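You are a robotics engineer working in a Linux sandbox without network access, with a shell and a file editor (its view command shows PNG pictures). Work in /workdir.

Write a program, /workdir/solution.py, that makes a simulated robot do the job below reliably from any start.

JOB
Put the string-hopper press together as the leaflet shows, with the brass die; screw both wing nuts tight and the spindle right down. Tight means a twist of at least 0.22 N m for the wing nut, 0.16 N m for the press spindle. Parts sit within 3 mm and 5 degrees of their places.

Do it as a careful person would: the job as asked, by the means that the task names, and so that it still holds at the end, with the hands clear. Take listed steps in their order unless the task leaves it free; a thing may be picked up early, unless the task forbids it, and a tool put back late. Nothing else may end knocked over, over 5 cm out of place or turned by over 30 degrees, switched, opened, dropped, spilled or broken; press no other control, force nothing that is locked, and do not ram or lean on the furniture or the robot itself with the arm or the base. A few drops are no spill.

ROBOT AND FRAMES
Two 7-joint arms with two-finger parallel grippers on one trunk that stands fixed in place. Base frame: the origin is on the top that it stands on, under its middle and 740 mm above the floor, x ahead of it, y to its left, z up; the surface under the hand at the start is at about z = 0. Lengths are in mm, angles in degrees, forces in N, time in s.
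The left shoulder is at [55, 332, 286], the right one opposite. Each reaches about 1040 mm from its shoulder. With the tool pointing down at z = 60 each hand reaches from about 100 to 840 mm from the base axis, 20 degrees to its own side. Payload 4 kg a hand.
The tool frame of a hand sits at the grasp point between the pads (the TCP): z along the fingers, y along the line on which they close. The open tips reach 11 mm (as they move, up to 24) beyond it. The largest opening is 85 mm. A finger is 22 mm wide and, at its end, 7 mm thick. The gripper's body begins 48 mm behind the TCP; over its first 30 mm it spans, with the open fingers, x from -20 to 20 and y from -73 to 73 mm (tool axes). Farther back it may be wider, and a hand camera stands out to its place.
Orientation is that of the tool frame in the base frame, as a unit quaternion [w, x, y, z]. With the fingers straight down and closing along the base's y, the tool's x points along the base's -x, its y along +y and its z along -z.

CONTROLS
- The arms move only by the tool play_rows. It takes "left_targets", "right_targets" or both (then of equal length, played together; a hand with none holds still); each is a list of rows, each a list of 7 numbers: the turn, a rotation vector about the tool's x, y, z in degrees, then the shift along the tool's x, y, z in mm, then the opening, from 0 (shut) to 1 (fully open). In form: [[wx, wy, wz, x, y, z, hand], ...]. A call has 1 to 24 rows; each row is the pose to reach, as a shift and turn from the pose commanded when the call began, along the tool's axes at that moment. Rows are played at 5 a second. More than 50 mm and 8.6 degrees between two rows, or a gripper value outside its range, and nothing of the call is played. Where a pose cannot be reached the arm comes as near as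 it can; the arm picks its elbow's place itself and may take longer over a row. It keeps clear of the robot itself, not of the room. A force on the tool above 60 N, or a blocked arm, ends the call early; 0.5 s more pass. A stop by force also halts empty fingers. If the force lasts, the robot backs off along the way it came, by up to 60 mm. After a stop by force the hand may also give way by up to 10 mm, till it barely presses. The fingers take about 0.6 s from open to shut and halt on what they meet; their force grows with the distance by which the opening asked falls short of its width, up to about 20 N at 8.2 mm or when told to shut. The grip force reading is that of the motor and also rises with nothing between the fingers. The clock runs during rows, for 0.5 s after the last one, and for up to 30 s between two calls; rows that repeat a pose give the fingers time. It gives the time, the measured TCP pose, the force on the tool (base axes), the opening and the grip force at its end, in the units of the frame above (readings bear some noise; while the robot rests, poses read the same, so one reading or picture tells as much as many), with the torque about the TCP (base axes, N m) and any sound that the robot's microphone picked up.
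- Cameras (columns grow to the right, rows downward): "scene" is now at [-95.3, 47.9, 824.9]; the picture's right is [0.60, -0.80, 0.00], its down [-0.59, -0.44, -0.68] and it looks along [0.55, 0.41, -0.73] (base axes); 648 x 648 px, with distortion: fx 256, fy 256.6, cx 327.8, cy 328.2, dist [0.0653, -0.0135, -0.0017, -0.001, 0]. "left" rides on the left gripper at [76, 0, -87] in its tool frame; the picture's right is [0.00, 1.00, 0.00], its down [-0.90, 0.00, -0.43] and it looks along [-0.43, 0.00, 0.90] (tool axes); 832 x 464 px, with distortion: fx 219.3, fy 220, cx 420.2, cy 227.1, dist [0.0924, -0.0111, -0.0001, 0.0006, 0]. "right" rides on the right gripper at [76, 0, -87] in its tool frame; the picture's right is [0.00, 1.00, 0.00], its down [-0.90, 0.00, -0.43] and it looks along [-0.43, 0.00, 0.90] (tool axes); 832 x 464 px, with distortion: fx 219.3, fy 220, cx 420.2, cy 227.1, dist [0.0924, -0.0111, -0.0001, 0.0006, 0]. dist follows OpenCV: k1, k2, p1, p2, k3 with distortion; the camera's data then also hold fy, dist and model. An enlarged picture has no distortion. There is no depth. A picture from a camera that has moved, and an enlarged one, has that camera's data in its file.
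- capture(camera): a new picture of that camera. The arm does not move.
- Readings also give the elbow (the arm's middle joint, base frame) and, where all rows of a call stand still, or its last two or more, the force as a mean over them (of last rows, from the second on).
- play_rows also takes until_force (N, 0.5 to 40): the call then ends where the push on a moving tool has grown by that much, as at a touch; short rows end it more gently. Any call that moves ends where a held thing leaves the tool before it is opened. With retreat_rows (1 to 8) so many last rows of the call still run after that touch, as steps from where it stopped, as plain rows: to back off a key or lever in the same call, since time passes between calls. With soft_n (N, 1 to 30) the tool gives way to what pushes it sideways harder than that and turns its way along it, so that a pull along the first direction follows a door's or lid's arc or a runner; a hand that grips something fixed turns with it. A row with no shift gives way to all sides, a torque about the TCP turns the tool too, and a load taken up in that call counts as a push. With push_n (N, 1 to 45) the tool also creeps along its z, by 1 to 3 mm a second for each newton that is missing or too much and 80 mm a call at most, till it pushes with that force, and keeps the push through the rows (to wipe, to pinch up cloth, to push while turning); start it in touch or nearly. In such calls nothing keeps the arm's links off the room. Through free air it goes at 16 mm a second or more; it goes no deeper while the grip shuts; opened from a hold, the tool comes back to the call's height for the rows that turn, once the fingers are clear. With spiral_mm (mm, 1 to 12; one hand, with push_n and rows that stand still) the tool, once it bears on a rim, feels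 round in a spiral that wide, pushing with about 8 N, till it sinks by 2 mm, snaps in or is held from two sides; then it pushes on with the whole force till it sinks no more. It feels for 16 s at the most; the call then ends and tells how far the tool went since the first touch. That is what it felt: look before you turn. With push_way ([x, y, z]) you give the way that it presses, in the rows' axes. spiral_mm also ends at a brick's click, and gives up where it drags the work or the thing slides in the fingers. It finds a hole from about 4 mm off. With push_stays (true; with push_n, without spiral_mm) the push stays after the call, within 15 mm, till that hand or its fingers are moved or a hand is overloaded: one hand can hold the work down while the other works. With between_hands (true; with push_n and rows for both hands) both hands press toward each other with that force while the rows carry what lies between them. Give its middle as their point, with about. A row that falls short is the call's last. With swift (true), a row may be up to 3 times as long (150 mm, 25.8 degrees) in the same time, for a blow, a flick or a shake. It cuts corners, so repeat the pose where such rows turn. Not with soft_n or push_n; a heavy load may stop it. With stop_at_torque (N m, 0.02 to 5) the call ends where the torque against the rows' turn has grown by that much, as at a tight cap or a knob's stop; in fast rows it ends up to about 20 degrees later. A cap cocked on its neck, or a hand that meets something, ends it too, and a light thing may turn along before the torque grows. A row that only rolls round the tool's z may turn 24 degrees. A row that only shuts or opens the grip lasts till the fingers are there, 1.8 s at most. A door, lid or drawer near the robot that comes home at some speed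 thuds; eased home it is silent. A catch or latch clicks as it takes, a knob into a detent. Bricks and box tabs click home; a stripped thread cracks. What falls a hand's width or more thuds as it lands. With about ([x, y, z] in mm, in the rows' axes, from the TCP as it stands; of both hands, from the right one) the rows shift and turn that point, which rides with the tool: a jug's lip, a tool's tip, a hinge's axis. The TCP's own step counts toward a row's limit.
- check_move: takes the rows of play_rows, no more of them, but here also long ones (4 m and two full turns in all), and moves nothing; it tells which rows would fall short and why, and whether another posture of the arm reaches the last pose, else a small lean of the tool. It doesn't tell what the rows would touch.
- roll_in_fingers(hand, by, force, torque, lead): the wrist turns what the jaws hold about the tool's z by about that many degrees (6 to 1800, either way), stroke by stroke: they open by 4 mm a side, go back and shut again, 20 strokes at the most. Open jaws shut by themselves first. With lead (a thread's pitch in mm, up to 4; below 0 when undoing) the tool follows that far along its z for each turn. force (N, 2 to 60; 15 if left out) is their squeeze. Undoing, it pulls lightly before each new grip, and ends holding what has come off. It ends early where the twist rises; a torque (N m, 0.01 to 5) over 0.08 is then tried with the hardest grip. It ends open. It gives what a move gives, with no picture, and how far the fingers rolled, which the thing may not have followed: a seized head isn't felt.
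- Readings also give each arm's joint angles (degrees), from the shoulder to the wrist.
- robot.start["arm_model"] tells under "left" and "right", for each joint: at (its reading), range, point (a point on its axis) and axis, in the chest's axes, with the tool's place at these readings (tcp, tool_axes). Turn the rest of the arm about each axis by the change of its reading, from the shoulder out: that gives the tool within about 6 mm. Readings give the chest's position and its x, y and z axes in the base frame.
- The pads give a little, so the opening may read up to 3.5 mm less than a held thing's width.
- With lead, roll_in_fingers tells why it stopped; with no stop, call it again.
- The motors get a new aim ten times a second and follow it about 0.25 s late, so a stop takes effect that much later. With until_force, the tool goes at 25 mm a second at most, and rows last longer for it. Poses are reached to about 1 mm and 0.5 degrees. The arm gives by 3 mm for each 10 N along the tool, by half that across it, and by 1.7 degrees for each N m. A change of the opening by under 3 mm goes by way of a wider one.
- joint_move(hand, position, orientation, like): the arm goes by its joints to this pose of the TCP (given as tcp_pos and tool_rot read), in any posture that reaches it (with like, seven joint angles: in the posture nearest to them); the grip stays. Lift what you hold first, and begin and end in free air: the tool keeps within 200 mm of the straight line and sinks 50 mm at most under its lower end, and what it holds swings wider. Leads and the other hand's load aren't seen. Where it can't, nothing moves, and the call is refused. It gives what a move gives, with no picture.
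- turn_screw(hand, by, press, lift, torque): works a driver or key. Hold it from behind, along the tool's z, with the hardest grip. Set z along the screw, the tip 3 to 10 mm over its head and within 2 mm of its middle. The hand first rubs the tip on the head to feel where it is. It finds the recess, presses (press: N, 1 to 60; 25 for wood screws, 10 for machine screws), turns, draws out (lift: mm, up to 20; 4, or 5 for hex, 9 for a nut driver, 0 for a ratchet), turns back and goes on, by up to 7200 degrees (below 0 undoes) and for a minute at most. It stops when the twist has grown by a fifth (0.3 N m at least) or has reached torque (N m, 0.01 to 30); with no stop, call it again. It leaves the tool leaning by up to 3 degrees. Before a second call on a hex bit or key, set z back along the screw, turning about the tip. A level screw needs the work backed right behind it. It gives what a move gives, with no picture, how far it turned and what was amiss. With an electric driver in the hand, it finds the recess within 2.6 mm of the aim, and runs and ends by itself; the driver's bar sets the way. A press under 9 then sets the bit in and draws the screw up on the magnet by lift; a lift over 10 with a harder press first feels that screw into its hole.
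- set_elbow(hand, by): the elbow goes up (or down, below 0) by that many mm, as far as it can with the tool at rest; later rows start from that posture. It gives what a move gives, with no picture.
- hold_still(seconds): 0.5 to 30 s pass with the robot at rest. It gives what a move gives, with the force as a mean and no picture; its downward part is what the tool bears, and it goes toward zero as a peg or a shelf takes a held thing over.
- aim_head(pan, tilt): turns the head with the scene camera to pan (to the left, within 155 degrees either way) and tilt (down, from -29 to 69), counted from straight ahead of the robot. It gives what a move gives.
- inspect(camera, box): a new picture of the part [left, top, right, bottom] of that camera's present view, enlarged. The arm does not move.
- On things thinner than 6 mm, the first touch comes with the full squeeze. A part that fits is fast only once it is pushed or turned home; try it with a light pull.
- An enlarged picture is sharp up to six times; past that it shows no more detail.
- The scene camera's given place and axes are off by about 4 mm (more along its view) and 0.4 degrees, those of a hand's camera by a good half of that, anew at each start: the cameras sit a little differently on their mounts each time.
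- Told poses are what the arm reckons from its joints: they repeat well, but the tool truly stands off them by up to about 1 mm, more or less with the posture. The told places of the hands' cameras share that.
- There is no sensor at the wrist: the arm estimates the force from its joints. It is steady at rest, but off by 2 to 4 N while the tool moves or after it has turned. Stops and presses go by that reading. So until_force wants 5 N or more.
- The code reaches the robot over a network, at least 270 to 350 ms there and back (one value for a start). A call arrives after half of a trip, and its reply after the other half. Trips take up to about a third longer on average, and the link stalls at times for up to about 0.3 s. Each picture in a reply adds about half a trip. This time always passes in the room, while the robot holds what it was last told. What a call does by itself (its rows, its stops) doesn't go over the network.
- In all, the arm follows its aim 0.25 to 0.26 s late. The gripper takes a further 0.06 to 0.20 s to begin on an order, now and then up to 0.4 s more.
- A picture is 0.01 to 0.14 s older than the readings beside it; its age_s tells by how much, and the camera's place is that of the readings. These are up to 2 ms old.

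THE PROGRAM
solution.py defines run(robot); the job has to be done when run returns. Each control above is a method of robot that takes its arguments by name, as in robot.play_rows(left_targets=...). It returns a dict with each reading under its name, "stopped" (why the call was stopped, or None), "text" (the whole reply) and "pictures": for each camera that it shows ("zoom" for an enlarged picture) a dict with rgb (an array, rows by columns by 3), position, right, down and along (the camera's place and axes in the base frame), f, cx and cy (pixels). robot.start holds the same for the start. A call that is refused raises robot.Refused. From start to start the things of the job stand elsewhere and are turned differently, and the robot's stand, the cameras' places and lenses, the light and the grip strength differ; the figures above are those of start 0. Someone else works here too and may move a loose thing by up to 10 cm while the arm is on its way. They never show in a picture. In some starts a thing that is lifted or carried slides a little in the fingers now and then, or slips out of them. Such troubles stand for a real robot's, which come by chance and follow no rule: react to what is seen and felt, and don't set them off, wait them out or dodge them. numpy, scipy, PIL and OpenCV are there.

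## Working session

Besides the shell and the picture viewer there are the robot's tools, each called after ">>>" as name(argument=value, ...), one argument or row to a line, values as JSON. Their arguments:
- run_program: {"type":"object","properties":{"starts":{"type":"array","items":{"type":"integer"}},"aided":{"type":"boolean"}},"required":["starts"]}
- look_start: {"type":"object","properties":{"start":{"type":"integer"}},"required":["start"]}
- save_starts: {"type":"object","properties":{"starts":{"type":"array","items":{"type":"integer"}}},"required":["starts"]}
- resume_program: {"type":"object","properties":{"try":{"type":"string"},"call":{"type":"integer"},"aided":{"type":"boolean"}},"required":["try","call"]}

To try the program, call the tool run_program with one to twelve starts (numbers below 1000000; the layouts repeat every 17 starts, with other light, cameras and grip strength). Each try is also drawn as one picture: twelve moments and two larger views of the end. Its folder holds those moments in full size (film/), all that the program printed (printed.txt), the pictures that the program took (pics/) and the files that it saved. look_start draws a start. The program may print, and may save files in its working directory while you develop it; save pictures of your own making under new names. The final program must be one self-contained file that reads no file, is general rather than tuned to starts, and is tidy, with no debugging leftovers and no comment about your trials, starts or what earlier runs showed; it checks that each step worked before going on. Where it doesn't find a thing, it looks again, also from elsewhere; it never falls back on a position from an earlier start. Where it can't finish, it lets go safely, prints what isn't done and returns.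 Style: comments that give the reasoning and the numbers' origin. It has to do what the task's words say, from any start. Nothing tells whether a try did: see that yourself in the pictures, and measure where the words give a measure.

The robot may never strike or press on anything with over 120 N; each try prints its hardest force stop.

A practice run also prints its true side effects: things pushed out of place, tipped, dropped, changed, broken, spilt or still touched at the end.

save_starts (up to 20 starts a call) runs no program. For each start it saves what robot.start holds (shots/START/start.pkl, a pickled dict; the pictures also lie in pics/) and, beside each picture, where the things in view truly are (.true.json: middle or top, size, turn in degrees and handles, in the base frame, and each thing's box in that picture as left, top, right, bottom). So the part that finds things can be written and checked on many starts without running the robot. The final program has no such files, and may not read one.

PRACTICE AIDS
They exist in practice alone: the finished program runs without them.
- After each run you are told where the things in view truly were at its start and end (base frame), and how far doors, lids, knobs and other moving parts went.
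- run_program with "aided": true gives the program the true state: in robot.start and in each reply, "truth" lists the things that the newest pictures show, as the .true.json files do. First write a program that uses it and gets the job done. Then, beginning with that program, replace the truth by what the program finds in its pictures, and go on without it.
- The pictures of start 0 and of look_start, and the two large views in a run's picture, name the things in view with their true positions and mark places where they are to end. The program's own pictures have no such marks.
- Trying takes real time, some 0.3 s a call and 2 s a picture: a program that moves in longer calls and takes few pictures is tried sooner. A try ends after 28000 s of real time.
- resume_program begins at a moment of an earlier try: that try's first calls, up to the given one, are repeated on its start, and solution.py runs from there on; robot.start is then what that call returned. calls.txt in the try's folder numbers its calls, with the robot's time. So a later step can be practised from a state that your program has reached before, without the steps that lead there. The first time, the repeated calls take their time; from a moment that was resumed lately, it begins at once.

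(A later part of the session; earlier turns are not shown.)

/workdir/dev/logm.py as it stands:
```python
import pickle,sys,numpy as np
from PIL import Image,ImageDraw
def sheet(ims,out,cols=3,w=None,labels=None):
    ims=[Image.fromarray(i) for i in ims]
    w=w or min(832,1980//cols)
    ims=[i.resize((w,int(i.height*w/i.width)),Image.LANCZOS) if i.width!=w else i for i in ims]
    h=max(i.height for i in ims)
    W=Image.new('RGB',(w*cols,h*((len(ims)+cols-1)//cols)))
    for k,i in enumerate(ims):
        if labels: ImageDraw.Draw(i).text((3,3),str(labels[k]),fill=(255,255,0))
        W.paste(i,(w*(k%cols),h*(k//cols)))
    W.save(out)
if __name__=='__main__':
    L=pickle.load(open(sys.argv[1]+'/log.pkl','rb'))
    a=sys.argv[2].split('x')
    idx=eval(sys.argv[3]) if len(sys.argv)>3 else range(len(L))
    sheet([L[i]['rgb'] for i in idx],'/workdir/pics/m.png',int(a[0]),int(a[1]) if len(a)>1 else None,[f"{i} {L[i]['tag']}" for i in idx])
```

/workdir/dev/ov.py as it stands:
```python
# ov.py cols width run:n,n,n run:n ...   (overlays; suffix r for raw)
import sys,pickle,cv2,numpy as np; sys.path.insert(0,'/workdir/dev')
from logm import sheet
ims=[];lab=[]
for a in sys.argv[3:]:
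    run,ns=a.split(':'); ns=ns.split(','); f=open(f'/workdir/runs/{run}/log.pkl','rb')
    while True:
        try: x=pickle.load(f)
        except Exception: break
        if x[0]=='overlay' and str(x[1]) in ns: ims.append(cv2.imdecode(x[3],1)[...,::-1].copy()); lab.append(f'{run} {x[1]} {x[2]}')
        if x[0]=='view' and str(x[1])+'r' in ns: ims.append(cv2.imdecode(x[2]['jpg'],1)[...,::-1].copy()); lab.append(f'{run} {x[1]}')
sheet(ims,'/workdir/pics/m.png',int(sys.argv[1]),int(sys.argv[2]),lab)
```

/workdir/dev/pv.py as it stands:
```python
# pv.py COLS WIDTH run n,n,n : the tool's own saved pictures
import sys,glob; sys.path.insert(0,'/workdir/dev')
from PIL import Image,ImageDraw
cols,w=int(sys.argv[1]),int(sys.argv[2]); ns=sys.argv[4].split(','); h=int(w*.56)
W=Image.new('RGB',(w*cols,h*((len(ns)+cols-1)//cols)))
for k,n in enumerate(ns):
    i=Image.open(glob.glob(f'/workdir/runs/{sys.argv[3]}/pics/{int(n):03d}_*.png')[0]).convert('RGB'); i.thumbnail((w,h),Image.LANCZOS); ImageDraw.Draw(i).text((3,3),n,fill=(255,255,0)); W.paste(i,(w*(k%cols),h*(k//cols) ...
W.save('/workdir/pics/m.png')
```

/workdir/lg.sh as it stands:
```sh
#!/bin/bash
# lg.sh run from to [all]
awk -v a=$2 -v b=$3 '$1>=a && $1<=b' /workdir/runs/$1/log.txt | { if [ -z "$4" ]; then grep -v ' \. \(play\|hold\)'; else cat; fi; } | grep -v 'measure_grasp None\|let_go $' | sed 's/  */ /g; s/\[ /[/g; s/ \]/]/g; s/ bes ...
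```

View /workdir/pics/m.png

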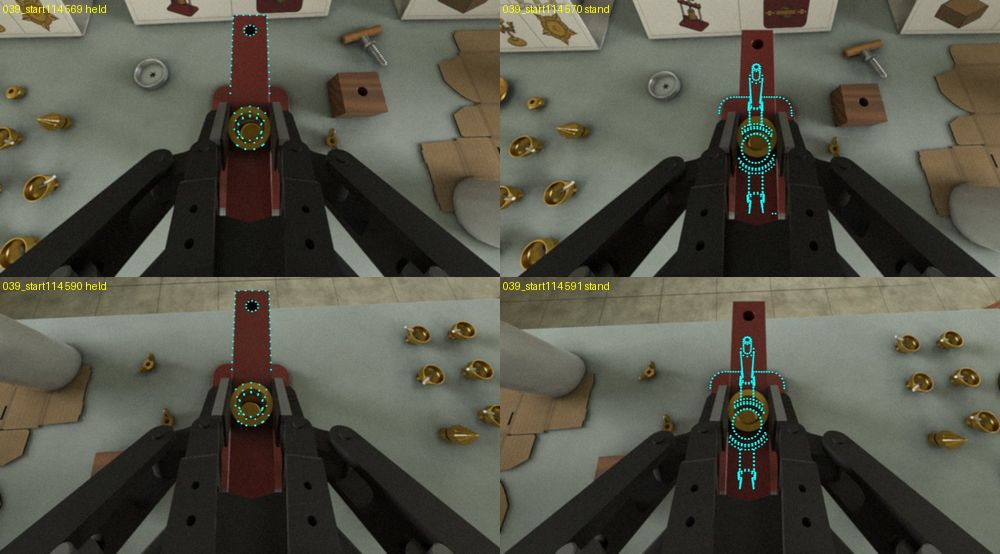

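```bash
cd /workdir; cat src/h_things.py src/i_room.py; sed -n 1,110p src/e_finding.py
```

```text
# ---------------------------------------------------------------------------------------------
# The things of the job: how each can lie, how it can be held and where it goes.
# ---------------------------------------------------------------------------------------------

Grasp = namedtuple("Grasp", "pose width cost")  # the tool's pose in the frame of the part
FINGER_PLAY = 14.0  # how much wider than a part the fingers are as they come and go
HEADINGS = np.array([turn(z=angle) for angle in range(0, 360, 15)])
LOOK_ALIKES = {DIE: [BARREL], BARREL: [DIE]}  # from above, both are brass rings
MAKESHIFT = 8.0  # the cost of a grasp in which a part may turn any way as the fingers close


def crossings(points, boxes, direction, margins=0.0):
    """Where the line through each point enters and leaves each box grown by the margin."""
    direction = np.where(np.abs(direction) < 1e-6, 1e-6, direction)
    middle = (boxes.mean(1) - points[:, None]) / direction
    half = (np.ptp(boxes, axis=1) / 2 + np.reshape(margins, (-1, 1, 1))) / np.abs(direction)
    return (middle - half).max(2), (middle + half).min(2)


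def grasps_from(shape, frame, width, cost=0.0):
    """Grasps that close along the frame's y and reach down its z as far as its origin, with the
    tool leaning by any angle at which the hand stays off the shape; the straight one first."""
    for lean in sorted(range(-90, 91, 15), key=abs):
        # The frame's z crosses the pads 7 mm behind their tips, toward their lower corner.
        pose = (turn(y=lean) @ turn(x=180)
                @ shift(-np.clip(lean / 6, -5, 5), 0, 7 - tips_ahead(width)))
        pose = frame @ shift(z=-apply(pose, corners_of(hand_boxes(width)[0]))[:, 2].min()) @ pose
        points = apply(inverse(pose), shape.points)
        enter, leave = crossings(points, hand_boxes(width + 1), Z)
        if not np.any((enter < leave) & (leave > -1) & (enter < 20)):
            yield Grasp(pose, width, cost)
            if not np.allclose(frame[:2, 2:], 0):  # else the part's symmetry gives this one
                yield Grasp(pose @ turn(z=180), width, cost)


def resting(shape, orientation):
    """The pose in which the shape, turned like this, touches the table under the origin."""
    x, y, _ = apply(orientation, shape.middle)
    return shift(-x, -y, -shape.foot(orientation)) @ orientation


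def pinch_of_lying(shape, orientation, point, cost):
    """The pinch, for grasps_from, that reaches down to the table at a point of the lying shape."""
    rest = resting(shape, orientation)
    points, x = apply(rest, shape.points), apply(rest, point)[0]
    across = points[np.abs(points[:, 0] - x) < 11, 1]
    return inverse(rest) @ shift(x, (across.min() + across.max()) / 2), np.ptp(across), cost


def makeshift_grasps(part):
    """Grasps from all sides of a part as it lies, good only for getting it out of a corner."""
    shape = part.shape
    ends = spread_out(shape.points, int(shape.radius / 16))[:3].reshape(-1, 3)
    points = [shape.middle, *(0.6 * ends + 0.4 * shape.middle)]
    pinches = [pinch_of_lying(shape, turned @ part.pose, point, MAKESHIFT)
               for point in points for turned in HEADINGS]
    widest = max(44, min(width for _, width, _ in pinches) + 8)  # a nut may be held any way round
    return [grasp for pinch in pinches if pinch[1] < widest for grasp in grasps_from(shape, *pinch)]


class Thing:
    """rests: the ways it can lie, the usual one first; it may be set down in the first `steady`
    of them. pinches: frames and widths for grasps_from. seat: its place in the stand's frame.
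    Counted up from there, entry is the height at which it meets the press, guided that from which
    on it may be let go, and loose that at which it stays until it is screwed on by its pitch.
    least_match: from which match of its edges on a sighting is believed."""

    def __init__(self, shape, rests, pinches=(), seat=np.eye(4), entry=0.0, guided=0.0, loose=0.0,
                 pitch=0.0, steady=None, least_match=0.55):
        self.shape, self.name, self.least_match = shape, shape.name, least_match
        self.rests = [resting(shape, orientation) for orientation in rests]
        self.steady_rests = self.rests[:steady]
        self.grasps = [grasp for pinch in pinches for grasp in grasps_from(shape, *pinch)]
        self.symmetries = np.array([turn(z=angle) for angle in range(0, 360, shape.period or 15)])
        self.seat, self.pitch = seat, pitch
        self.entry, self.guided, self.loose = entry, guided, loose
        self.pose = None  # where it is taken to be
        self.found = False  # whether a picture has confirmed that
        self.turned = 0.0  # how far it has been screwed on
        self.mounted = False


def things_in_order():
    """The stand, then the parts in the order of the leaflet."""
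    upright, sideways, upside_down = np.eye(4), turn(y=90), turn(y=180)
    # A fallen nut lies on its body, mostly with one wing down, or leans or stands on both wings.
    fallen_nut = [*(turn(x=90) @ turn(z=roll) for roll in (22, -22, 0)), turn(x=121), upside_down]
    # It is taken by the tips of its wings. These slide on pads that are 22 degrees askew to them,
    # so the hand tilts by half of that, with the lower finger on the table.
    wing_tips = [(shift(z=19) @ turn(z=askew) @ turn(x=-90) @ turn(z=90) @ shift(z=-5.5), 41.5, 4)
                 for askew in (11, -11)]
    wing_tips += [pinch_of_lying(NUT, turn(z=90) @ way, 19 * Z, 4) for way in fallen_nut[2:]]
    # Rests, seats and heights follow from the shapes; a pitch is how far one turn takes it down.
    # The first pinch of each part ends just above what the part goes into; those off its middle
    # or on a slim spot cost extra. Steel on the grey table shows fainter edges than the rest.
    return [
        Thing(STAND, [upright], least_match=0.42),
        Thing(DIE, [upright, sideways, upside_down],
              [(shift(z=7), 58), (shift(z=14) @ upside_down, 58)], shift(z=66), entry=6),
        Thing(BARREL, [upright, sideways],
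              [(shift(z=28), 51), (shift(z=28) @ upside_down, 51)], shift(z=69), entry=13),
        Thing(PISTON, [upright, turn(y=100), upside_down],
              [(shift(z=58), 24), (shift(z=24), 24), (shift(z=15) @ upside_down, 44)],
              shift(z=69), entry=56, steady=2),
        Thing(BRIDGE, [upright, sideways, turn(x=90), upside_down],
              [(shift(z=2), 26), (shift(z=14) @ upside_down, 26),
               (shift(16, 0, 2), 26, 3), (shift(z=17.5) @ turn(z=90), 25, 5),
               *((shift(26, 0, 8) @ turn(x=side) @ shift(z=-8), 16, 3) for side in (90, -90))],
              BRIDGE_SEAT, entry=25, least_match=0.5),
        *(Thing(NUT, [upright, *fallen_nut],
                [*((shift(z=1.5) @ turn(z=askew), 19, abs(askew) / 24) for askew in (0, 24, -24)),
                 (shift(z=12) @ turn(z=90), 41.5, 3), *wing_tips],
                side @ shift(STUD, 0, 185), entry=9, guided=7.5, loose=7.5, pitch=1.25)
          for side in BOTH_SIDES),
        Thing(SPINDLE, [turn(x=lean) for lean in (95.6, 75, 60, 45, 30, 0)],
              [(shift(z=75), 18), (shift(z=14) @ turn(z=90), 13.4),
               *((shift(end, 0, 81) @ turn(x=90) @ shift(z=-7), 18, 3) for end in (21, -21))],
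              shift(z=143), entry=48, guided=36, loose=11, pitch=1.75, steady=1, least_match=0.42)]


# ---------------------------------------------------------------------------------------------
# The room: what is in the way.
# ---------------------------------------------------------------------------------------------


def edge_points(view, others):
    """Where the view's edges are in space, from their shift in views taken a little aside."""
    grey, *other_greys = (each.tones().mean(2) for each in (view, *others))
    slopes = (np.int16(125 * cv2.Sobel(grey, -1, *order)) for order in ((1, 0), (0, 1)))
    edges = cv2.Canny(*slopes, 800 * FAINT_EDGE, 1400 * FAINT_EDGE, L2gradient=True)
    pixels = np.float32(np.argwhere(edges & view.usable)[:, ::-1])
    pixels = pixels[view.rays(pixels)[:, 2] < -0.45]  # flatter rays pass beyond the table
    rays = view.rays(pixels) / -view.rays(pixels)[:, 2:]
    patch = np.float32([*itertools.product((-2, 0, 2), repeat=2),
                        *itertools.product((-1, 1), repeat=2)])

    def pattern(image, middles):
        values = sampled(image, np.float32(middles) + patch[:, None])
        return values - values.mean(0)

    mine = pattern(grey, pixels)
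    nearness = np.linspace(1 / 3000, 1 / 140, 100)  # under a pixel from one depth to the next
    misfit, in_sight = np.zeros((2, len(nearness), len(pixels)), np.float32)
    for other, other_grey in zip(others, other_greys):
        for k, near in enumerate(nearness):
            there = other.pixels(view.eye + rays / near)
            theirs, shown = pattern(other_grey, there), sampled(other.usable, there) == 255
            difference = np.sum((mine - theirs) ** 2, 0) / np.sum(mine ** 2 + theirs ** 2, 0)
            misfit[k] += np.where(shown, difference, 0.1) / len(others)
            in_sight[k] += shown
    best, each = misfit[1:-1].argmin(0) + 1, np.arange(len(pixels))
    before, least, after = (misfit[best + step, each] for step in (-1, 0, 1))
    rival = np.where(np.abs(np.arange(len(nearness))[:, None] - best) > 3, misfit, 9).min(0)
    sure = (in_sight[best, each] == len(others)) & (least < 0.1) & (rival > 2 * least + 0.02)
    best = best + 0.5 * (before - after) / np.maximum(before + after - 2 * least, 1e-6)
    return (view.eye + rays / np.interp(best, range(len(nearness)), nearness)[:, None])[sure]


def in_crowd(points, crowd, count, mm):
    """Whether each point has so many of the crowd that near; false matches come alone."""
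    return KDTree(crowd).query(points, count)[0][:, -1] < mm


def lift_needed(pose, boxes, obstacles, margin=0.0, may_pass_under=False):
    """By how much boxes at this pose would have to rise to be clear above the table and the
    obstacles: rows of x, y, z, a margin of their own, and how far they reach down."""
    corners = np.vstack(apply(pose, corners_of(boxes)))
    low, high = corners.min(0), corners.max(0) + [0, 0, np.inf]
    beyond = np.maximum(low - obstacles[:, :3], obstacles[:, :3] - high).max(1)
    near = obstacles[beyond < obstacles[:, 3] + margin]
    points = apply(inverse(pose), near[:, :3])
    enter, leave = crossings(points, boxes, pose[2, :3], near[:, 3] + margin)
    met = (enter < leave) & ((leave > -near[:, 4:]) | (not may_pass_under))
    return np.max(-enter[met], initial=max(0.0, margin - 1.5 - low[2]))


def as_obstacles(points, margin, depth=0.0):
    return np.column_stack([points, *np.broadcast_arrays(margin, depth, points[:, 0])[:2]])


def hand_room(width):
    """The hand's boxes, with some air round all but the pads."""
    boxes = hand_boxes(width)
    boxes[2:] += [[-2.5], [2.5]]
    return boxes


class Room:
    """The things of the job by their shapes, all else by points on it."""

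    def __init__(self, things, shoulders):
        self.things, self.shoulders = things, np.array(shoulders)
        self.cloud = np.zeros((0, 3))  # all points that were seen
        self.clutter = np.zeros((0, 3))  # those that stand for things to keep clear of
        self.table = None  # the borders of a piece of the plane that surely is table
        # The arms stand on columns, which no hand gets over.
        rings = np.vstack(self.shoulders[:, None] + along_circle(52, 200, 8)[:, :3])
        self.columns = as_obstacles(rings, 0, 500)

    def screens(self, eye, point, radius):
        """Whether what the eye sees toward a thing at the point is really much nearer, as are the
        leaflet's small drawings of the parts. False matches put up to 30 points in the way."""
        ray = point - eye
        share = (self.cloud - eye) @ ray / (ray @ ray)
        aside = length(self.cloud - eye - share[:, None] * ray)
        return np.sum((aside < 0.7 * radius * share) & (share < 0.7)) > 50

    def sift_cloud(self):
        """Picks the points to keep clear of. Where things stand round about, there is table."""
        points = self.cloud[self.cloud[:, 2] > 12]  # lower ones may be print or shadows
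        points = points[length(points[:, None, :2] - self.shoulders[:, :2]).min(1) > 75]
        points = points[in_crowd(points, points, 6, 10)]
        points = points[in_crowd(points, points, 16, 40) | (points[:, 2] < 70)]  # high means big
        points = points[np.argsort(-points[:, 2])]  # of each patch of 5 mm, the highest is kept
        self.clutter = points[np.unique(points[:, :2] // 5, axis=0, return_index=True)[1]]
        near = self.clutter[length(self.clutter - place_of(self.things[0].pose)) < 500]
        on_table = [self.columns[:, :3], near[in_crowd(near, near, 20, 20)]]
        for thing in self.things:
            if thing.found:
                self.place(thing, thing.pose)
                on_table.append(apply(thing.pose, thing.shape.points))
        self.table = ConvexHull(np.vstack(on_table)[:, :2]).equations

    def is_low_round(self, shoulder):
        """Whether nothing near the shoulder stands as high as a level upper arm's underside."""
        tall = self.clutter[self.clutter[:, 2] > 210]
        return np.sum(length(tall - shoulder) < 250) < 10

    def place(self, thing, pose):
        """Notes where a thing is. Its shape takes the place of the points on it and of strays."""
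        thing.pose, thing.found = pose, True
        gaps = thing.shape.distance(apply(inverse(pose), self.clutter))
        stray = (gaps <= 60) & ~in_crowd(self.clutter, self.clutter[gaps > 14], 10, 20)
        self.clutter = self.clutter[(gaps > 14) & ~stray]
        for part in self.things:
            if part.mounted:
                part.pose = self.things[0].pose @ part.seat

    def shape_and_others(self, thing):
        """What to look for, and the shapes and poses of what may cover it."""
        bridged = thing.shape is STAND and any(p.mounted and p.shape is BRIDGE for p in self.things)
        others = [(other.shape, other.pose) for other in self.things
                  if other.found and other is not thing and not (bridged and other.shape is BRIDGE)]
        return STAND_AND_BRIDGE if bridged else thing.shape, others

    def obstacles(self, but):
        # High points are on sheets that show few of them, and are given a wider berth.
        rows = [as_obstacles(self.clutter, 3 + self.clutter[:, 2] / 15, self.clutter[:, 2])]
        for thing in self.things:
            if thing.pose is not None and thing is not but:
                margin = 0.3 if thing.mounted or thing.shape is STAND else 2.0
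                rows.append(as_obstacles(apply(thing.pose, thing.shape.points), margin))
        return np.vstack(rows)

    def free_spots(self, thing, shoulder):
        """A few places on the table that are roomy and handy for that shoulder's arm."""
        line = np.arange(-360, 361, 20)
        spots = np.stack(np.meshgrid(line, line), -1).reshape(-1, 2) + self.things[0].pose[:2, 3]
        spots = spots[np.abs(length(spots - shoulder[:2]) - 450) < 160]  # for an upright tool
        inside = -(spots @ self.table[:, :2].T + self.table[:, 2]).max(1)
        taken = KDTree(np.vstack([self.obstacles(thing), self.columns])[:, :2])
        free = np.minimum(taken.query(spots)[0], 2 * inside) - min(thing.shape.radius, 45)
        worth = np.minimum(free, 60) - length(spots - thing.pose[:2, 3]) / 10
        best_first = [shift(*spots[i]) for i in np.argsort(-worth) if free[i] > 5]
        poses = np.reshape(best_first, (-1, 4, 4))
        return poses[list(itertools.islice(distinct(thing.shape, poses, 90), 4))]


# ---------------------------------------------------------------------------------------------
# Finding a part: its colours tell roughly where it lies, its edges tell exactly.
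# ---------------------------------------------------------------------------------------------

# match: the share of the part's visible edges that the picture confirms; seen: the share of its
# edges that nothing else covers; proof: the mm of edge confirmed beyond what chance gives.
Sighting = namedtuple("Sighting", "pose match seen proof")
CHANCE_MATCH = 0.25  # what a wrong pose reaches once it has been fitted
MOSTLY_SEEN = 0.6  # with less of a part in sight, too many other things look like it

TRIAL_MOVES = np.vstack([np.zeros(6), np.random.default_rng(0).normal(size=(1200, 6))])


def credited(fit, factor, match=0.0):
    """What is expected or usual needs less to be believed."""
    return fit._replace(proof=factor * fit.proof, match=fit.match + match)


def best_proven(fits):
    return max(fits, key=lambda fit: fit.proof)


def covered(points, eye, others, margin=-0.25):
    """Whether any of the others, shapes with their poses, hides each point from the eye."""
    hidden = np.zeros(len(points), bool)
    for shape, pose in others:
        hidden |= shape.hides(apply(inverse(pose), points), apply(inverse(pose), eye), margin)
    return hidden


def visible_edges(shape, pose, view, others):
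    """The shape's edges that the view can show, and their share of those that face it."""
    eye = apply(inverse(pose), view.eye)
    edges = shape.edges(eye)
    facing = edges[~shape.hides(edges[:, :3], eye)]
    edges = facing[view.shows(apply(pose, facing[:, :3]))]
    edges = edges[~covered(apply(pose, edges[:, :3]), view.eye, others)]
    return edges, len(edges) / max(len(facing), 1)


def best_move(effects, offsets, weights, so_far, spread, noise):
    """The move, counted in standard deviations, that lays most edges on edges of the picture.
    effects: by how many pixels each of its six parts shifts each edge. Near edges are easily
    taken for one another, so many moves are tried and the best few are followed up."""
    def nearness(gaps, blur):
        return weights * np.exp(-0.5 * (gaps / blur) ** 2)

    trials = spread * TRIAL_MOVES
    shifts = np.float32(trials @ effects.T)
    blur = max(2 * noise, 0.2 * shifts.std())
    table = nearness(offsets - blur / 2 * np.arange(-30, 31, dtype=np.float32)[:, None, None], blur)
    rows = np.clip(shifts * (2 / blur) + 30.5, 0, 60).astype(int)
    moves = trials[np.argsort(-np.take_along_axis(table.max(2), rows, 0).sum(1))[:8]]
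    worth = 30 / len(effects) / noise ** 2  # errors of neighbouring edge points go together
    for width in np.geomspace(blur, 1.5 * noise, 6):
        pulls = nearness(offsets - (moves @ effects.T)[..., None], width)
        aims = offsets[np.arange(len(offsets)), pulls.argmax(2)]
        weighed = worth * pulls.max(2)[:, None, :] * effects.T
        moves = np.linalg.solve(weighed @ effects + np.eye(6),
                                weighed @ aims[..., None] - so_far[:, None])[..., 0]
    matches = nearness(offsets - (moves @ effects.T)[..., None], 2 * noise).max(2)
    best = np.argmax(matches.mean(1) - 0.003 * length(so_far + moves) ** 2)
    return moves[best], matches[best]


def fitted(shape, guess, view, doubt, others=(), frame=None):
    """The pose near the guess at which the shape's edges lie on those in the view. doubt: the
    guess's standard deviations along and about the axes of the frame. others: shapes with their
    poses, which may cover it."""
    frame = shift(*apply(guess, shape.middle)) if frame is None else frame
    noise = np.hypot(0.4, 0.12 / view.mm_a_pixel(place_of(frame)))  # of the picture, of the model

    def after(move):
        change = shift(*(move * doubt)[:3]) @ turn(*(move * doubt)[3:])
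        return frame @ change @ inverse(frame) @ guess

    pose, so_far = guess, np.zeros(6)
    for spread in (1.0, 0.3, 0.05):
        edges, seen = visible_edges(shape, pose, view, others)
        if len(edges) < 20:
            return Sighting(guess, 0.0, 0.0, 0.0)
        points, along = np.hsplit(moved_edges(pose, edges), 2)
        pixels = view.pixels(points)
        normals = unit(view.pixels(points + 0.1 * along) - pixels) @ [[0, 1], [-1, 0]]
        effects = np.transpose([100 * np.sum(
            (view.pixels(apply(after(so_far + nudge), edges[:, :3])) - pixels) * normals, 1)
            for nudge in np.eye(6) / 100])
        reach = int(min(90, 5 + 4 * noise + 2.5 * spread * np.median(length(effects))))
        move, matches = best_move(effects, *view.edges_across(pixels, normals, reach),
                                  so_far, spread, noise)
        so_far = so_far + move
        pose = after(so_far)
    sizes = shape.step * length(np.cross(along, unit(points - view.eye)))
    # Any long lines match the sides of a long thing, so edges of every direction have to agree.
    by_direction = sizes * (along_circle(1, 0, 0.3)[:, :2] @ normals.T) ** 2
    weakest = np.min(by_direction @ matches / by_direction.sum(1))
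    match = min(sizes @ matches / sizes.sum(), weakest + 0.2)
    return Sighting(pose, match, seen, sizes.sum() * (match - CHANCE_MATCH))


def refitted(shape, pose, view, doubt, doubt_if_moved, others=(), frame=None):
    """As fitted, for a thing that is taken to have moved only if that matches clearly better."""
    stayed = fitted(shape, pose, view, doubt, others, frame)
    went = fitted(shape, pose, view, doubt_if_moved, others, frame)
    clearly_better = went.match > stayed.match + 0.12 and went.proof > max(stayed.proof, 25)
    return went if clearly_better else stayed


def spread_out(points, count):
    """So many of the points, each as far as can be from those before it."""
```

```bash
cd /workdir; ./lg.sh 039_start114 656 672 1| grep -v refused | cut -c1-200; ./lg.sh 039_start114 549 563 1| grep -v refused | cut -c1-200; python3 dev/pv.py 2 600 039_start114 559,679,691,701 ; ls runs/039_start114/film
```

```text
 656 1008.5 . play [497.8 680.3 117.] F [-0.4 -0.7 4.] T [0.05 -0.01 -0.02] w 26.0 q [-57 59 4 62 -41 87 -47]
 656 1008.5 PRINT bridge: the arm fell short of its pose; trying again
 656 1008.5 recover 
 657 1009.8 . hold [497.8 680.3 117.] F [-0.3 -0.8 3.6] T [0.05 -0.01 0.] w 26.0 q [-57 59 4 62 -41 87 -47]
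 658 1011.0 . play [497.1 679.8 127.3] F [0.5 0.6 -5.6] T [0.02 -0.07 -0.22] w 26.0 q [-56 58 4 62 -40 87 -48]
 660 1013.0 . play [496.9 680.3 116.7] F [-1.1 -0.3 4.6] T [0.19 -0.1 -0.05] w 26.0 q [-57 59 4 62 -41 86 -48]
 660 1013.0 PRINT bridge: the arm fell short of its pose; trying again
 660 1013.0 recover 
 661 1014.4 . hold [496.9 680.3 116.6] F [-1.3 0.1 4.5] T [0.16 -0.16 -0.04] w 26.0 q [-57 59 4 62 -41 86 -48]
 662 1015.6 . play [496.8 679.9 127.5] F [-0.3 0.3 -5.3] T [0.05 -0.19 -0.08] w 26.0 q [-56 58 5 62 -41 87 -48]
 664 1017.5 . play [498.2 680.9 116.5] F [-1.7 -0.3 4.6] T [0. -0.08 0.03] w 26.0 q [-56 59 4 62 -41 86 -47]
 664 1017.5 PRINT bridge: the arm fell short of its pose; trying again
 664 1017.5 recover 
 665 1018.9 . hold [498.2 680.9 116.5] F [-1.5 -0.2 4.1] T [-0.02 -0.1 0.01] w 26.0 q [-56 59 4 62 -41 86 -47]
 666 1020.1 . play [497.3 679.7 126.9] F [0.1 -0.5 -5.] T [0.05 -0.07 -0.09] w 26.0 q [-56 58 4 62 -40 87 -48]
 668 1022.1 . play [497.6 681. 115.8] F [-0.6 -1.1 2.8] T [0.05 0.03 -0.03] w 26.0 q [-57 59 4 62 -41 86 -47]
 669 1023.6 . play [497.8 680.9 115.8] F [0.4 0.4 -1.8] T [0.03 0.01 -0.04] w 26.0 q [-57 59 4 62 -41 86 -47] stopped in row 3 (left hand): the force on the tool changed by as much as was asked; the c
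 670 1024.9 . play [497.4 679.9 115.4] F [0.5 0.7 -0.2] T [-0.1 -0.01 -0.09] w 39.6 q [-57 59 4 63 -41 86 -47]
 671 1027.1 . play [481.1 706.2 146.8] F [0. 1.4 0.] T [-0.06 0.05 -0.15] w 39.6 q [-59 59 5 57 -40 92 -49]
 671 1027.1 search bridge
 671 1027.1 change_to left
 549 855.2 next_move -> left w26 c0.0 [495.6 682.4 90.5] h120.2 l135.7 => [396.3 517.7 195.6] h-46.6 l135.0 True
 549 855.2 pick bridge w26 [495.6 682.4 90.5] h120.2 l135.7
 551 860.8 . play [447.4 766.2 162.1] F [-0.7 1.9 2.] T [-0.14 0.12 -0.29] w 39.6 q [-69 65 -8 40 -30 100 88]
 552 863.1 . play [452.5 756.8 161.9] F [-0.6 2.3 0.9] T [-0.33 0.19 -0.24] w 39.6 q [-65 64 0 43 -36 101 41]
 553 865.4 . play [456.9 750.1 161.9] F [-0.8 -0.4 1.] T [-0.06 0.1 -0.08] w 39.6 q [-62 62 8 46 -42 101 -7]
 554 867.6 . play [461. 743.1 163.] F [-0.3 -0.2 0.7] T [-0.01 0.02 -0.14] w 39.6 q [-58 62 17 47 -48 103 -47]
 555 869.0 . hold [460.9 743.1 162.7] F [-0.3 -0.3 1.4] T [0.06 0.07 -0.12] w 39.6 q [-58 62 17 47 -48 103 -47]
 556 869.0 recognise -> bridge True [510.5 656.9 82.3] h126.0 l89.1 m0.62 s1.00 p269 n14 | true [502. 671. 86.] y120.0 t90 err [3.2 -4.8 -3.5]
 557 872.0 . play [481.9 707.5 123.8] F [-1.3 -0.2 0.6] T [-0.07 -0.05 -0.04] w 39.6 q [-54 61 16 57 -48 94 -44]
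 558 873.3 . hold [481.8 707.8 123.9] F [-1.1 -0.6 0.4] T [-0.04 -0.04 -0.04] w 39.6 q [-54 61 16 57 -48 94 -44]
 559 873.3 recognise -> bridge True [510.5 656.5 82.5] h126.6 l88.7 m0.65 s0.98 p279 n5 | true [502. 671. 86.] y120.0 t90 err [3. -4.9 -3.2]
 560 877.3 . play [496.6 680.1 92.5] F [-0.6 0.2 0.1] T [0.04 -0.12 0.01] w 39.6 q [-52 61 16 63 -49 88 -42]
 561 878.8 . play [496.8 680. 92.3] F [-0.1 0.5 0.7] T [0.07 -0.03 -0.03] w 26.0 q [-52 61 16 63 -49 88 -42]
 561 878.8 put bridge checkpoint 561
 561 878.8 put bridge
 562 878.8 next_move -> left w26 c0.0 [496.8 680. 92.3] h120.2 l136.3 => [396.4 518. 195.7] h-46.5 l135.0 True
 562 878.8 insert bridge
00_0s.png
01_51s.png
02_111s.png
03_217s.png
04_336s.png
05_515s.png
06_712s.png
07_877s.png
08_1080s.png
09_1486s.png
10_1831s.png
11_2258s.pngTraceback (most recent call last):
  File "/workdir/dev/pv.py", line 7, in <module>
    i=Image.open(glob.glob(f'/workdir/runs/{sys.argv[3]}/pics/{int(n):03d}_*.png')[0]).convert('RGB'); i.thumbnail((w,h),Image.LANCZOS); ImageDraw.Draw(i).text((3,3),n,fill=(255,255,0)); W.paste(i,(w*(k%cols),h*(k//cols)))
                 ~~~~~~~~~~~~~~~~~~~~~~~~~~~~~~~~~~~~~~~~~~~~~~~~~~~~~~~~~~~~~~~~~^^^
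IndexError: list index out of range
```

```bash
cd /workdir; ls runs/039_start114/pics | tr '\n' ' ' | cut -c1-1500; python3 dev/ov.py 3 400 039_start114:556,559,678,690,701,710
```

```text
1026_zoom.json 1026_zoom.png 1029_zoom.json 1029_zoom.png 1043_zoom.json 1043_zoom.png 1051_zoom.json 1051_zoom.png 1054_zoom.json 1054_zoom.png 1063_zoom.json 1063_zoom.png 1064_zoom.json 1064_zoom.png 1074_zoom.json 1074_zoom.png 1079_zoom.json 1079_zoom.png 1081_zoom.json 1081_zoom.png 1152_zoom.json 1152_zoom.png 1155_zoom.json 1155_zoom.png 1159_zoom.json 1159_zoom.png 1160_left.json 1160_left.png 1162_zoom.json 1162_zoom.png 1163_zoom.json 1163_zoom.png 1164_zoom.json 1164_zoom.png 1165_zoom.json 1165_zoom.png 1166_zoom.json 1166_zoom.png 1174_zoom.json 1174_zoom.png 1183_zoom.json 1183_zoom.png 1186_zoom.json 1186_zoom.png 1197_zoom.json 1197_zoom.png 1198_zoom.json 1198_zoom.png 1206_zoom.json 1206_zoom.png 1207_left.json 1207_left.png 1208_zoom.json 1208_zoom.png 1209_zoom.json 1209_zoom.png 1210_zoom.json 1210_zoom.png 1211_zoom.json 1211_zoom.png 1212_zoom.json 1212_zoom.png 1219_zoom.json 1219_zoom.png 1226_zoom.json 1226_zoom.png 1228_zoom.json 1228_zoom.png 502_zoom.json 502_zoom.png 503_left.json 503_left.png 504_zoom.json 504_zoom.png 505_zoom.json 505_zoom.png 507_zoom.json 507_zoom.png 514_zoom.json 514_zoom.png 526_zoom.json 526_zoom.png 529_zoom.json 529_zoom.png 548_zoom.json 548_zoom.png 556_zoom.json 556_zoom.png 559_zoom.json 559_zoom.png 570_zoom.json 570_zoom.png 571_left.json 571_left.png 572_zoom.json 572_zoom.png 580_zoom.json 580_zoom.png 583_zoom.json 583_zoom.png 599_zoom.json 599_zoom.png 608_zoom.json 608_zoom.png 612_zoom.json 612_zoom.png 6
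```

View /workdir/pics/m.png

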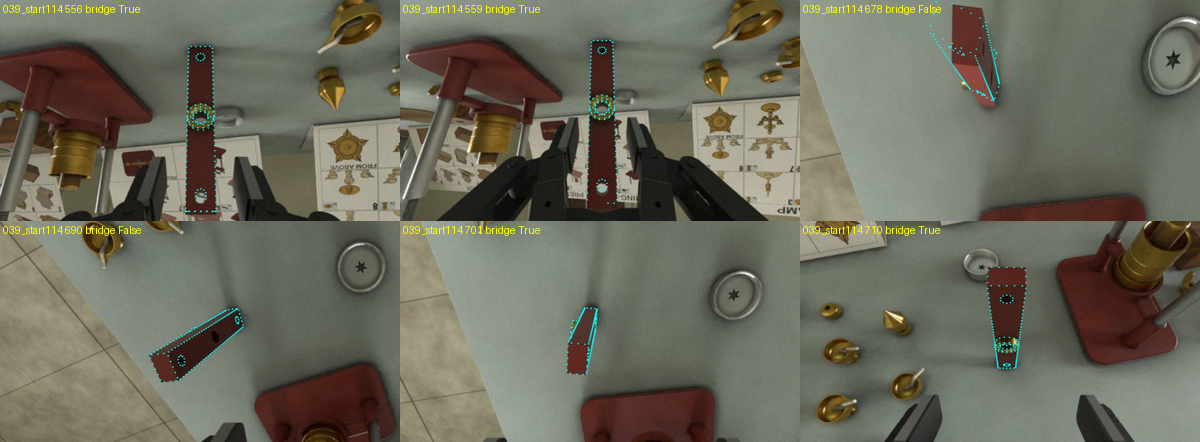

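```bash
cd /workdir; cat src/g_camera.py; sed -n 1,100p src/d_views.py; sed -n 1,79p src/c_parts.py; cat dev/p0.py
```

```text
# ---------------------------------------------------------------------------------------------
# The hands' cameras.
# ---------------------------------------------------------------------------------------------


class HandCamera:
    """The camera on an arm. Its told place on the gripper is some mm off, so it is measured
    first against the pads, which have to be fully open for that."""

    def __init__(self, arm):
        self.arm, self.robot = arm, arm.robot
        picture = self.robot.start["pictures"][arm.side]
        self.lens, self.size = lens_of(picture), np.array(picture["rgb"].shape[1::-1])
        self.distortion = np.array(picture.get("dist", [0.0] * 5), float)
        self.told_mount = self.mount = inverse(arm.pose) @ told_camera(picture)
        self.measured = False

    def measure_mount(self):
        if not self.measured:
            view = View(self.enlarged(apply(self.arm.pose, OPEN_PADS.points)), self.mount)
            pads = max((fitted(OPEN_PADS, shift(*5 * way), view, [3, 3, 4, 0.2, 0.2, 0.2])
                        for way in (0 * Z, *ALL_WAYS[:6])), key=lambda fit: fit.match)
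            if pads.match > 0.6:
                self.mount, self.measured = inverse(pads.pose) @ self.mount, True

    def enlarged(self, points):
        """A picture of the box round the points, as far as they are in the field of view."""
        seen = apply(inverse(self.arm.pose @ self.mount), points)
        slopes = np.clip(seen / np.maximum(seen[:, 2:], 1), [-1.8, -1.1, 1], [1.8, 1.1, 1])
        pixels = cv2.projectPoints(slopes, np.zeros(3), np.zeros(3), self.lens, self.distortion)[0]
        low = np.clip(pixels.min((0, 1)) - 8, 0, self.size - 40)
        high = np.clip(pixels.max((0, 1)) + 8, low + 40, self.size)
        box = [int(edge) for edge in (*low, *high)]
        return self.robot.inspect(camera=self.arm.side, box=box)["pictures"]["zoom"]

    def view_of(self, picture):
        # The picture tells its axes more finely than the arm's reading does.
        tool = told_camera(picture) @ inverse(self.told_mount)
        tool[:3, 3] = place_of(self.arm.pose)
        fingers = apply(tool, corners_of(hand_boxes(self.arm.width)[:10]))
        return View(picture, tool @ self.mount, fingers)

    def wide(self):
        return self.view_of(self.robot.capture(camera=self.arm.side)["pictures"][self.arm.side])

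    def close_up(self, points, margin):
        """An enlarged view of the points and of so many mm round them."""
        around = np.reshape(points, (-1, 1, 3)) + margin * ALL_WAYS[:20]
        return self.view_of(self.enlarged(np.vstack(around)))


# ---------------------------------------------------------------------------------------------
# Pictures.
# ---------------------------------------------------------------------------------------------

FAINT_EDGE = 0.025  # change of the tones a pixel; about three times what the grain makes
# Each material's hue as measured in pictures, and how far light and gloss take it either way.
HUES = {"red": (5, 30), "wood": (47, 21), "brass": (71, 22)}


def told_camera(picture):
    pose = shift(*picture["position"])
    pose[:3, :3] = np.transpose([picture["right"], picture["down"], picture["along"]])
    return pose


def lens_of(picture):
    return np.array([[picture["f"], 0, picture["cx"]],
                     [0, picture.get("fy", picture["f"]), picture["cy"]], [0, 0, 1]])


def sampled(image, pixels):
    """The image's values at an array of pixels; 0 outside of it."""
    flat = pixels.reshape(-1, 2).astype(np.float32)
    block = np.pad(flat, ((0, -len(flat) % 256 or 256), (0, 0))).reshape(-1, 256, 2)
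    values = cv2.remap(image, block, None, cv2.INTER_LINEAR).reshape(-1, *image.shape[2:])
    return values[:len(flat)].reshape(*pixels.shape[:-1], *image.shape[2:])


class View:
    """A picture freed of distortion, with its camera's pose. covers: the corners of boxes in
    front of the camera, whose part of the picture is of no use."""

    def __init__(self, picture, pose, covers=()):
        self.pose, self.eye, self.lens = pose, place_of(pose), lens_of(picture)
        self.projection = self.lens @ inverse(pose)[:3]
        self.rgb = picture["rgb"]
        usable = np.full(self.rgb.shape[:2], 255, np.uint8)
        if "dist" in picture:
            self.rgb, usable = (cv2.undistort(image, self.lens, np.array(picture["dist"], float))
                                for image in (self.rgb, usable))
        for corners in covers:
            cv2.fillConvexPoly(usable, cv2.convexHull(self.pixels(corners).astype(np.int32)), 0)
        self.usable = cv2.erode(usable, np.ones((7, 7)), borderValue=0)

    def pixels(self, points):
        seen = apply(self.projection, points)
        return seen[..., :2] / np.maximum(seen[..., 2:], 1.0)

    def shows(self, points):
        return (sampled(self.usable, self.pixels(points)) == 255) & (
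            (points - self.eye) @ self.pose[:3, 2] > 1)

    def rays(self, pixels):
        """Directions through the pixels, each one unit long along the camera's axis."""
        flat = np.concatenate([pixels, np.ones_like(pixels[..., :1])], -1)
        return flat @ np.linalg.inv(self.projection[:, :3]).T

    def mm_a_pixel(self, point):
        return (point - self.eye) @ self.pose[:3, 2] / self.lens[0, 0]

    def tones(self):
        """Logarithms of the colours, so that a contrast counts the same in shade and light."""
        return cv2.GaussianBlur(np.log(self.rgb + np.float32(8)), (0, 0), 0.9)

    @cached_property
    def slopes(self):
        """The products xx, xy and yy of the picture's gradient, summed over the colours."""
        tones, total = self.tones(), np.ones((1, 3))
        x, y = (cv2.Scharr(tones, -1, *order, scale=1 / 32) for order in ((1, 0), (0, 1)))
        return cv2.merge([cv2.transform(a * b, total) for a, b in ((x, x), (x, y), (y, y))])

    @cached_property
    def likeness(self):
        """How much each pixel looks like each coloured material: from -1 to 1, 0 where unknown."""
        # Between the ratios red to green and green to blue, each material lies on a ray of its
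        # own that starts at the table's grey.
        red, green, blue = cv2.split(self.tones())
        strength, hue = cv2.cartToPolar(red - green + 0.01, green - blue - 0.12,
                                        angleInDegrees=True)
        coloured = np.clip((strength - 0.13) / 0.15, 0, 1)  # less may be the camera's colour cast
        return {name: (2 * coloured * np.clip((half - abs(wrapped(hue - ray))) / 8, 0, 1) - 1)
                * (self.usable > 0) for name, (ray, half) in HUES.items()}

    def edges_across(self, pixels, normals, reach):
        """The offsets and weights of the five clearest edges that run across each normal."""
        steps = np.arange(-reach - 1, reach + 2, dtype=np.float32)
        xx, xy, yy = sampled(self.slopes, pixels[:, None] + steps[:, None] * normals[:, None]).T
        x, y = np.float32(normals.T)
        across = (xx * x * x + 2 * xy * x * y + yy * y * y).T
        steep = np.sqrt(np.maximum(across, 0))
        before, here, after = steep[:, :-2], steep[:, 1:-1], steep[:, 2:]
        square = (across > 0.9 * (xx + yy).T)[:, 1:-1]  # to the normal, within 18 degrees
        weights = np.where(square & (here >= before) & (here > after),
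                           here ** 2 / (here ** 2 + FAINT_EDGE ** 2), 0)
        offsets = steps[1:-1] + np.clip(
            (after - before) / (2 * np.abs(2 * here - before - after) + 1e-6), -0.5, 0.5)
        clearest = np.argpartition(-weights, 4, axis=1)[:, :5]
        return np.take_along_axis(offsets, clearest, 1), np.take_along_axis(weights, clearest, 1)


# ---------------------------------------------------------------------------------------------
# The press and the gripper. All sizes are measured in enlarged pictures from several sides.
# z runs up from each part's foot.
# ---------------------------------------------------------------------------------------------

STUD = 72.0  # from the middle of the press to each stud
PLATE_TOP = 13.5
BOTH_SIDES = np.array([np.eye(4), turn(z=180)])

STAND = Shape("stand", [
    Slab("red", rectangle(-100, 100, -70, 70, 25), 0, PLATE_TOP),
    Turned("red", [(22, 58), (36, 58), (36, 72), (31.6, 72), (29.6, 70), (29.6, 66), (22, 66)]),
    *(solid for side in BOTH_SIDES for solid in (
        Slab("red", rectangle(34, 64, -10, 10), 59, 65, side),
        Turned("red", [(0, 13), (13.5, 13), (11, 66.5), (9.5, 68), (0, 68)], side @ shift(STUD)),
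        Turned("steel", [(0, 67), (7.5, 67), (7.5, 169), (4, 169), (4, 192.3), (3, 194), (0, 194)],
               side @ shift(STUD))))])
DIE = Shape("brass die", [
    Turned("brass", [(0, 0), (27.8, 0), (29, 1.2), (29, 16), (27.35, 16), (26.1, 14.85),
                     (26.1, 3), (0, 3)])], period=0)
BARREL = Shape("barrel", [
    Turned("brass", [(22.6, 0), (25.5, 0), (25.5, 56), (23.8, 56), (22.6, 54.9)])], period=0)
PISTON = Shape("piston", [
    Turned("wood", [(0, 0), (20.5, 0), (22, 1.5), (22, 14), (20, 16), (12, 16), (12, 70), (0, 70)]),
    Turned("brass", [(0, 70), (12, 70), (12, 71), (11, 72), (0, 72)])], period=0)
BRIDGE = Shape("bridge", [
    Slab("red", rectangle(-86, 86, -13, 13), 0, 16),
    Turned("brass", [(7.4, 15.9), (12.5, 15.9), (12.5, 22), (9.2, 22), (7.4, 20.2)]),
    *(Turned("red", [(0, 0), (4.6, 0), (4.6, 16), (0, 16)], side @ shift(STUD))  # the holes' rims
      for side in BOTH_SIDES)])
BOSS = Shape("boss", BRIDGE.solids[1:2], period=0)
BRIDGE_SEAT = shift(z=169)
STAND_AND_BRIDGE = Shape("stand", STAND.solids + [moved(s, BRIDGE_SEAT) for s in BRIDGE.solids])
NUT = Shape("wing nut", [
    Turned("brass", [(4.3, 0), (9.5, 0), (9.5, 12), (4.3, 12)]),
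    *(Slab("brass", rectangle(-5.1, 5.1, -10.5, 10.5, 4.8), -1.95, 1.95,
           side @ shift(13.85, 0, 14.45) @ turn(y=18) @ turn(x=90)) for side in BOTH_SIDES)])
SPINDLE = Shape("spindle", [
    Turned("steel", [(0, 0), (4.4, 0), (6.7, 3), (6.7, 48), (12, 48), (12, 53.4), (7, 53.4),
                     (7, 81), (0, 81)]),
    Turned("wood", [(0, -45), (7, -45), (9, -43), (9, 43), (7, 45), (0, 45)],
           shift(z=81) @ turn(y=90))], step=3.0)

HAND_CAMERA = (76, 0, -87)  # about where it is told to be, in the tool frame
# The fully open pads, each a rubber face on a plate, in the tool frame.
PAD_OUTLINE = rectangle(-11, 11, -26, 11.5)[:2] + rectangle(-11, 11, -26, 11.5, 4.7)[12:]
OPEN_PADS = Shape("pads", [
    Slab("black", PAD_OUTLINE, inner, outer, side @ turn(x=90))
    for side in BOTH_SIDES for inner, outer in ((42.7, 44.25), (44.25, 49.3))])


def tips_ahead(width):
    """How far the finger tips reach beyond the TCP, from 11 mm when open to some 25 when shut:
    the fingers swing on links of 57 mm."""
    return np.sqrt(57.15 ** 2 - (width / 2 - 5.4) ** 2) - 31.9


def hand_boxes(width):
    """Boxes round the hand (lowest and highest corner, tool frame). The two pads come first;
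    the first ten boxes are those in front of the hand's camera."""
    y, tip = width / 2, tips_ahead(width)
    finger = [((-11, y, tip - 37.5), (11, y + 7, tip)),
              ((-8, y + 7, tip - 42), (8, y + 14, tip - 6)),
              ((-19.5, min(y + 2, y / 3 + 7), -53), (19.5, y + 13, tip - 38.5)),
              ((-14, y, -53), (14, max(y + 32, y / 2 + 50), tip - 44.5))]
    fingers = [np.sort(np.array(box) * [1, side, 1], axis=0) for box in finger for side in (1, -1)]
    links_palm_and_wrist = [((-x, -y, back), (x, y, front)) for x, y, back, front in (
        (14, max(66, y + 32), -89, -53), (20, 42, -98, -53), (15, 20, -53, -46),
        (37.5, 14, -360, -97), (28, 28, -360, -97), (14, 37.5, -360, -97))]
    cameras = [((-54, -16, -119), (-28, 16, -80)), ((36, -14, -125), (62, 14, -99)),
               ((61, -14, -114), (96, 14, -80)), ((36, -46, -166), (73, 46, -127))]
    return np.array(fingers + links_palm_and_wrist + cameras)


def corners_of(boxes):
    highest = np.array(list(itertools.product((False, True), repeat=3)))
    return np.where(highest, boxes[..., 1:, :], boxes[..., :1, :])


import os; os.environ['OPENBLAS_NUM_THREADS']='1'
import sys,time,glob; sys.path.insert(0,'/workdir/dev')
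from data import *
from logm import sheet
for f in sorted(glob.glob('/workdir/src/*.py')): exec(compile(open(f).read(),f,'exec'))
np.set_printoptions(precision=1,suppress=True,linewidth=200)
SH={'press stand':STAND,'brass die':DIE,'press barrel':BARREL,'wooden piston':PISTON,'press bridge':BRIDGE,'wing nut':NUT,'press spindle':SPINDLE}
def tpose(t):
    sh=SH[t['name']]
    if sh is SPINDLE: return shift(*t['centre'])@turn(z=t['yaw'])@turn(x=t['tilt'])@shift(z=-45)
    return shift(*t['centre'][:2])@turn(z=t['yaw'])
def overlay(v,sh,pose,im=None,col=(0,255,255),others=()):
    im=v.rgb.copy() if im is None else im
    e,_=visible_edges(sh,pose,v,others)
    for p in v.pixels(apply(pose,e[:,:3])): cv2.circle(im,(int(p[0]*8),int(p[1]*8)),8,col,-1,cv2.LINE_AA,3)
    return im
class Fake:
    start=pickle.load(open('/workdir/shots/0/start.pkl','rb')); n=0
    def check_move(self,**k): self.n+=1; return {'text':''}
def cloud(s):
    f=f'/tmp/cloud{s}.pkl'
    if not os.path.exists(f):
        L=load(s); MT=pickle.load(open('/workdir/dev/mounts.pkl','rb')); M0=inverse(toolpose(L[1]))@campose(L[1]); P=[]
        for k in range(4):
            vs=[View(c,campose(c)@inverse(M0)@MT[s],apply(toolpose(c),corners_of(hand_boxes(c['width'])[:9]))) for c in L if c['stop']==k and c['tag'].startswith('wide')]
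            P.append(edge_points(vs[0],vs[1:]))
        pickle.dump((np.vstack(P),truths(L),L[0]['side']),open(f,'wb'))
    return pickle.load(open(f,'rb'))
def world(s):
    P,TT,side=cloud(s); rb=Fake(); TH=things_in_order(); arms={k:Arm(rb,k) for k in ('left','right')}; arm=arms[side]
    room=Room(TH,[a.shoulder for a in arms.values()]); TT=list(TT)
    for t in TH:
        k=next(i for i,x in enumerate(TT) if SH.get(x['name']) is t.shape); room.place(t,tpose(TT.pop(k)))
    room.cloud=P; room.sift_cloud(); arm.pose=arm.over(place_of(TH[0].pose),360)
    other=[a for a in arms.values() if a is not arm][0]; other.parked=True
    return rb,TH,arm,room,Planner([arm,other],room)
def lean(p): return round(angle_between(p[:3,2],-Z))
def plot(room,TH,k=1.3,n=950):
    st=place_of(TH[0].pose); im=np.full((n,n,3),255,np.uint8); px=lambda p:(int(n/2+k*(p[0]-st[0])),int(n/2-k*(p[1]-st[1])))
    for t in TH:
        if t.pose is not None:
            for p in apply(t.pose,t.shape.points): cv2.circle(im,px(p),0,(0,0,0),-1)
    for p in room.columns: cv2.circle(im,px(p),1,(0,0,0),-1)
    for p in room.clutter[np.argsort(room.clutter[:,2])]:
        cv2.circle(im,px(p),2,cv2.applyColorMap(np.uint8([[255*(min(p[2],270)/270)**.5]]),cv2.COLORMAP_JET)[0,0,::-1].tolist(),-1)
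    return im
def records(run):
    f=open(glob.glob(f'/workdir/runs/{run}/log.pkl')[0],'rb')
    while True:
        try: yield pickle.load(f)
        except Exception: return
def jpg(b): return np.ascontiguousarray(cv2.imdecode(b,1)[...,::-1])
def mkview(x):
    _,n,pic,pose,tool,w,truth,st=x
    v=View({**pic,'rgb':jpg(pic['jpg'])},pose,apply(tool,corners_of(hand_boxes(w)[:10]))); v.tool,v.truth,v.state,v.n,v.width=tool,truth,st,n,w; return v
def getview(run,n): return next(mkview(x) for x in records(run) if x[0]=='view' and x[1]==n)
def restored(run,n):
    "room and things at the last checkpoint up to call n, with the things as at the last view up to n"
    R=[x for x in records(run) if x[1]<=n and x[0] in('state','view')]
    d=[x for x in R if x[0]=='state'][-1][2]; last=R[-1][-1]
    rb=Fake(); TH=things_in_order()
    for t,x in zip(TH,last['things']): vars(t).update(x)
    def mk(cls,x,**k): o=cls.__new__(cls); vars(o).update(x,**k); return o
    arms=[mk(Arm,x,robot=rb) for x in d['arms']]; room=mk(Room,d['room'],things=TH)
    for a in arms: a.aim=a.pose; a.flattest=85 if a is arms[0] and room.is_low_round(a.shoulder) else 60
    room.columns=Room(TH,room.shoulders).columns
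    return rb,TH,arms,room,Planner(arms,room)
def why(pl,part):
    room=pl.room; st=pl.stations(part,pl.obstacles(part)); obs=np.vstack([room.obstacles(part),room.columns])
    print('spots',[[place_of(s)[:2] for s in room.free_spots(part,a.shoulder)] for a in pl.arms])
    for arm in pl.arms:
        for gi,g in enumerate(part.grasps):
            rc=pl.rough_costs(part,arm,g,st[0],len(st[0]))
            if np.isfinite(rc).any():
                cr=[crampedness(p@g.pose,g.width,obs) if np.isfinite(c) else np.nan for p,c in zip(st[0],rc)]
                mid=np.vstack(st[1:-1]); rm=pl.rough_costs(part,arm,g,mid,len(mid)); up=mid[:,2,2]>.99
                print(arm.side,gi,g.width,g.cost,'lean',lean(g.pose),rc[:4],cr[:4],'set up',rm[up].min().round(1),'set other',rm[~up].min().round(1))
```

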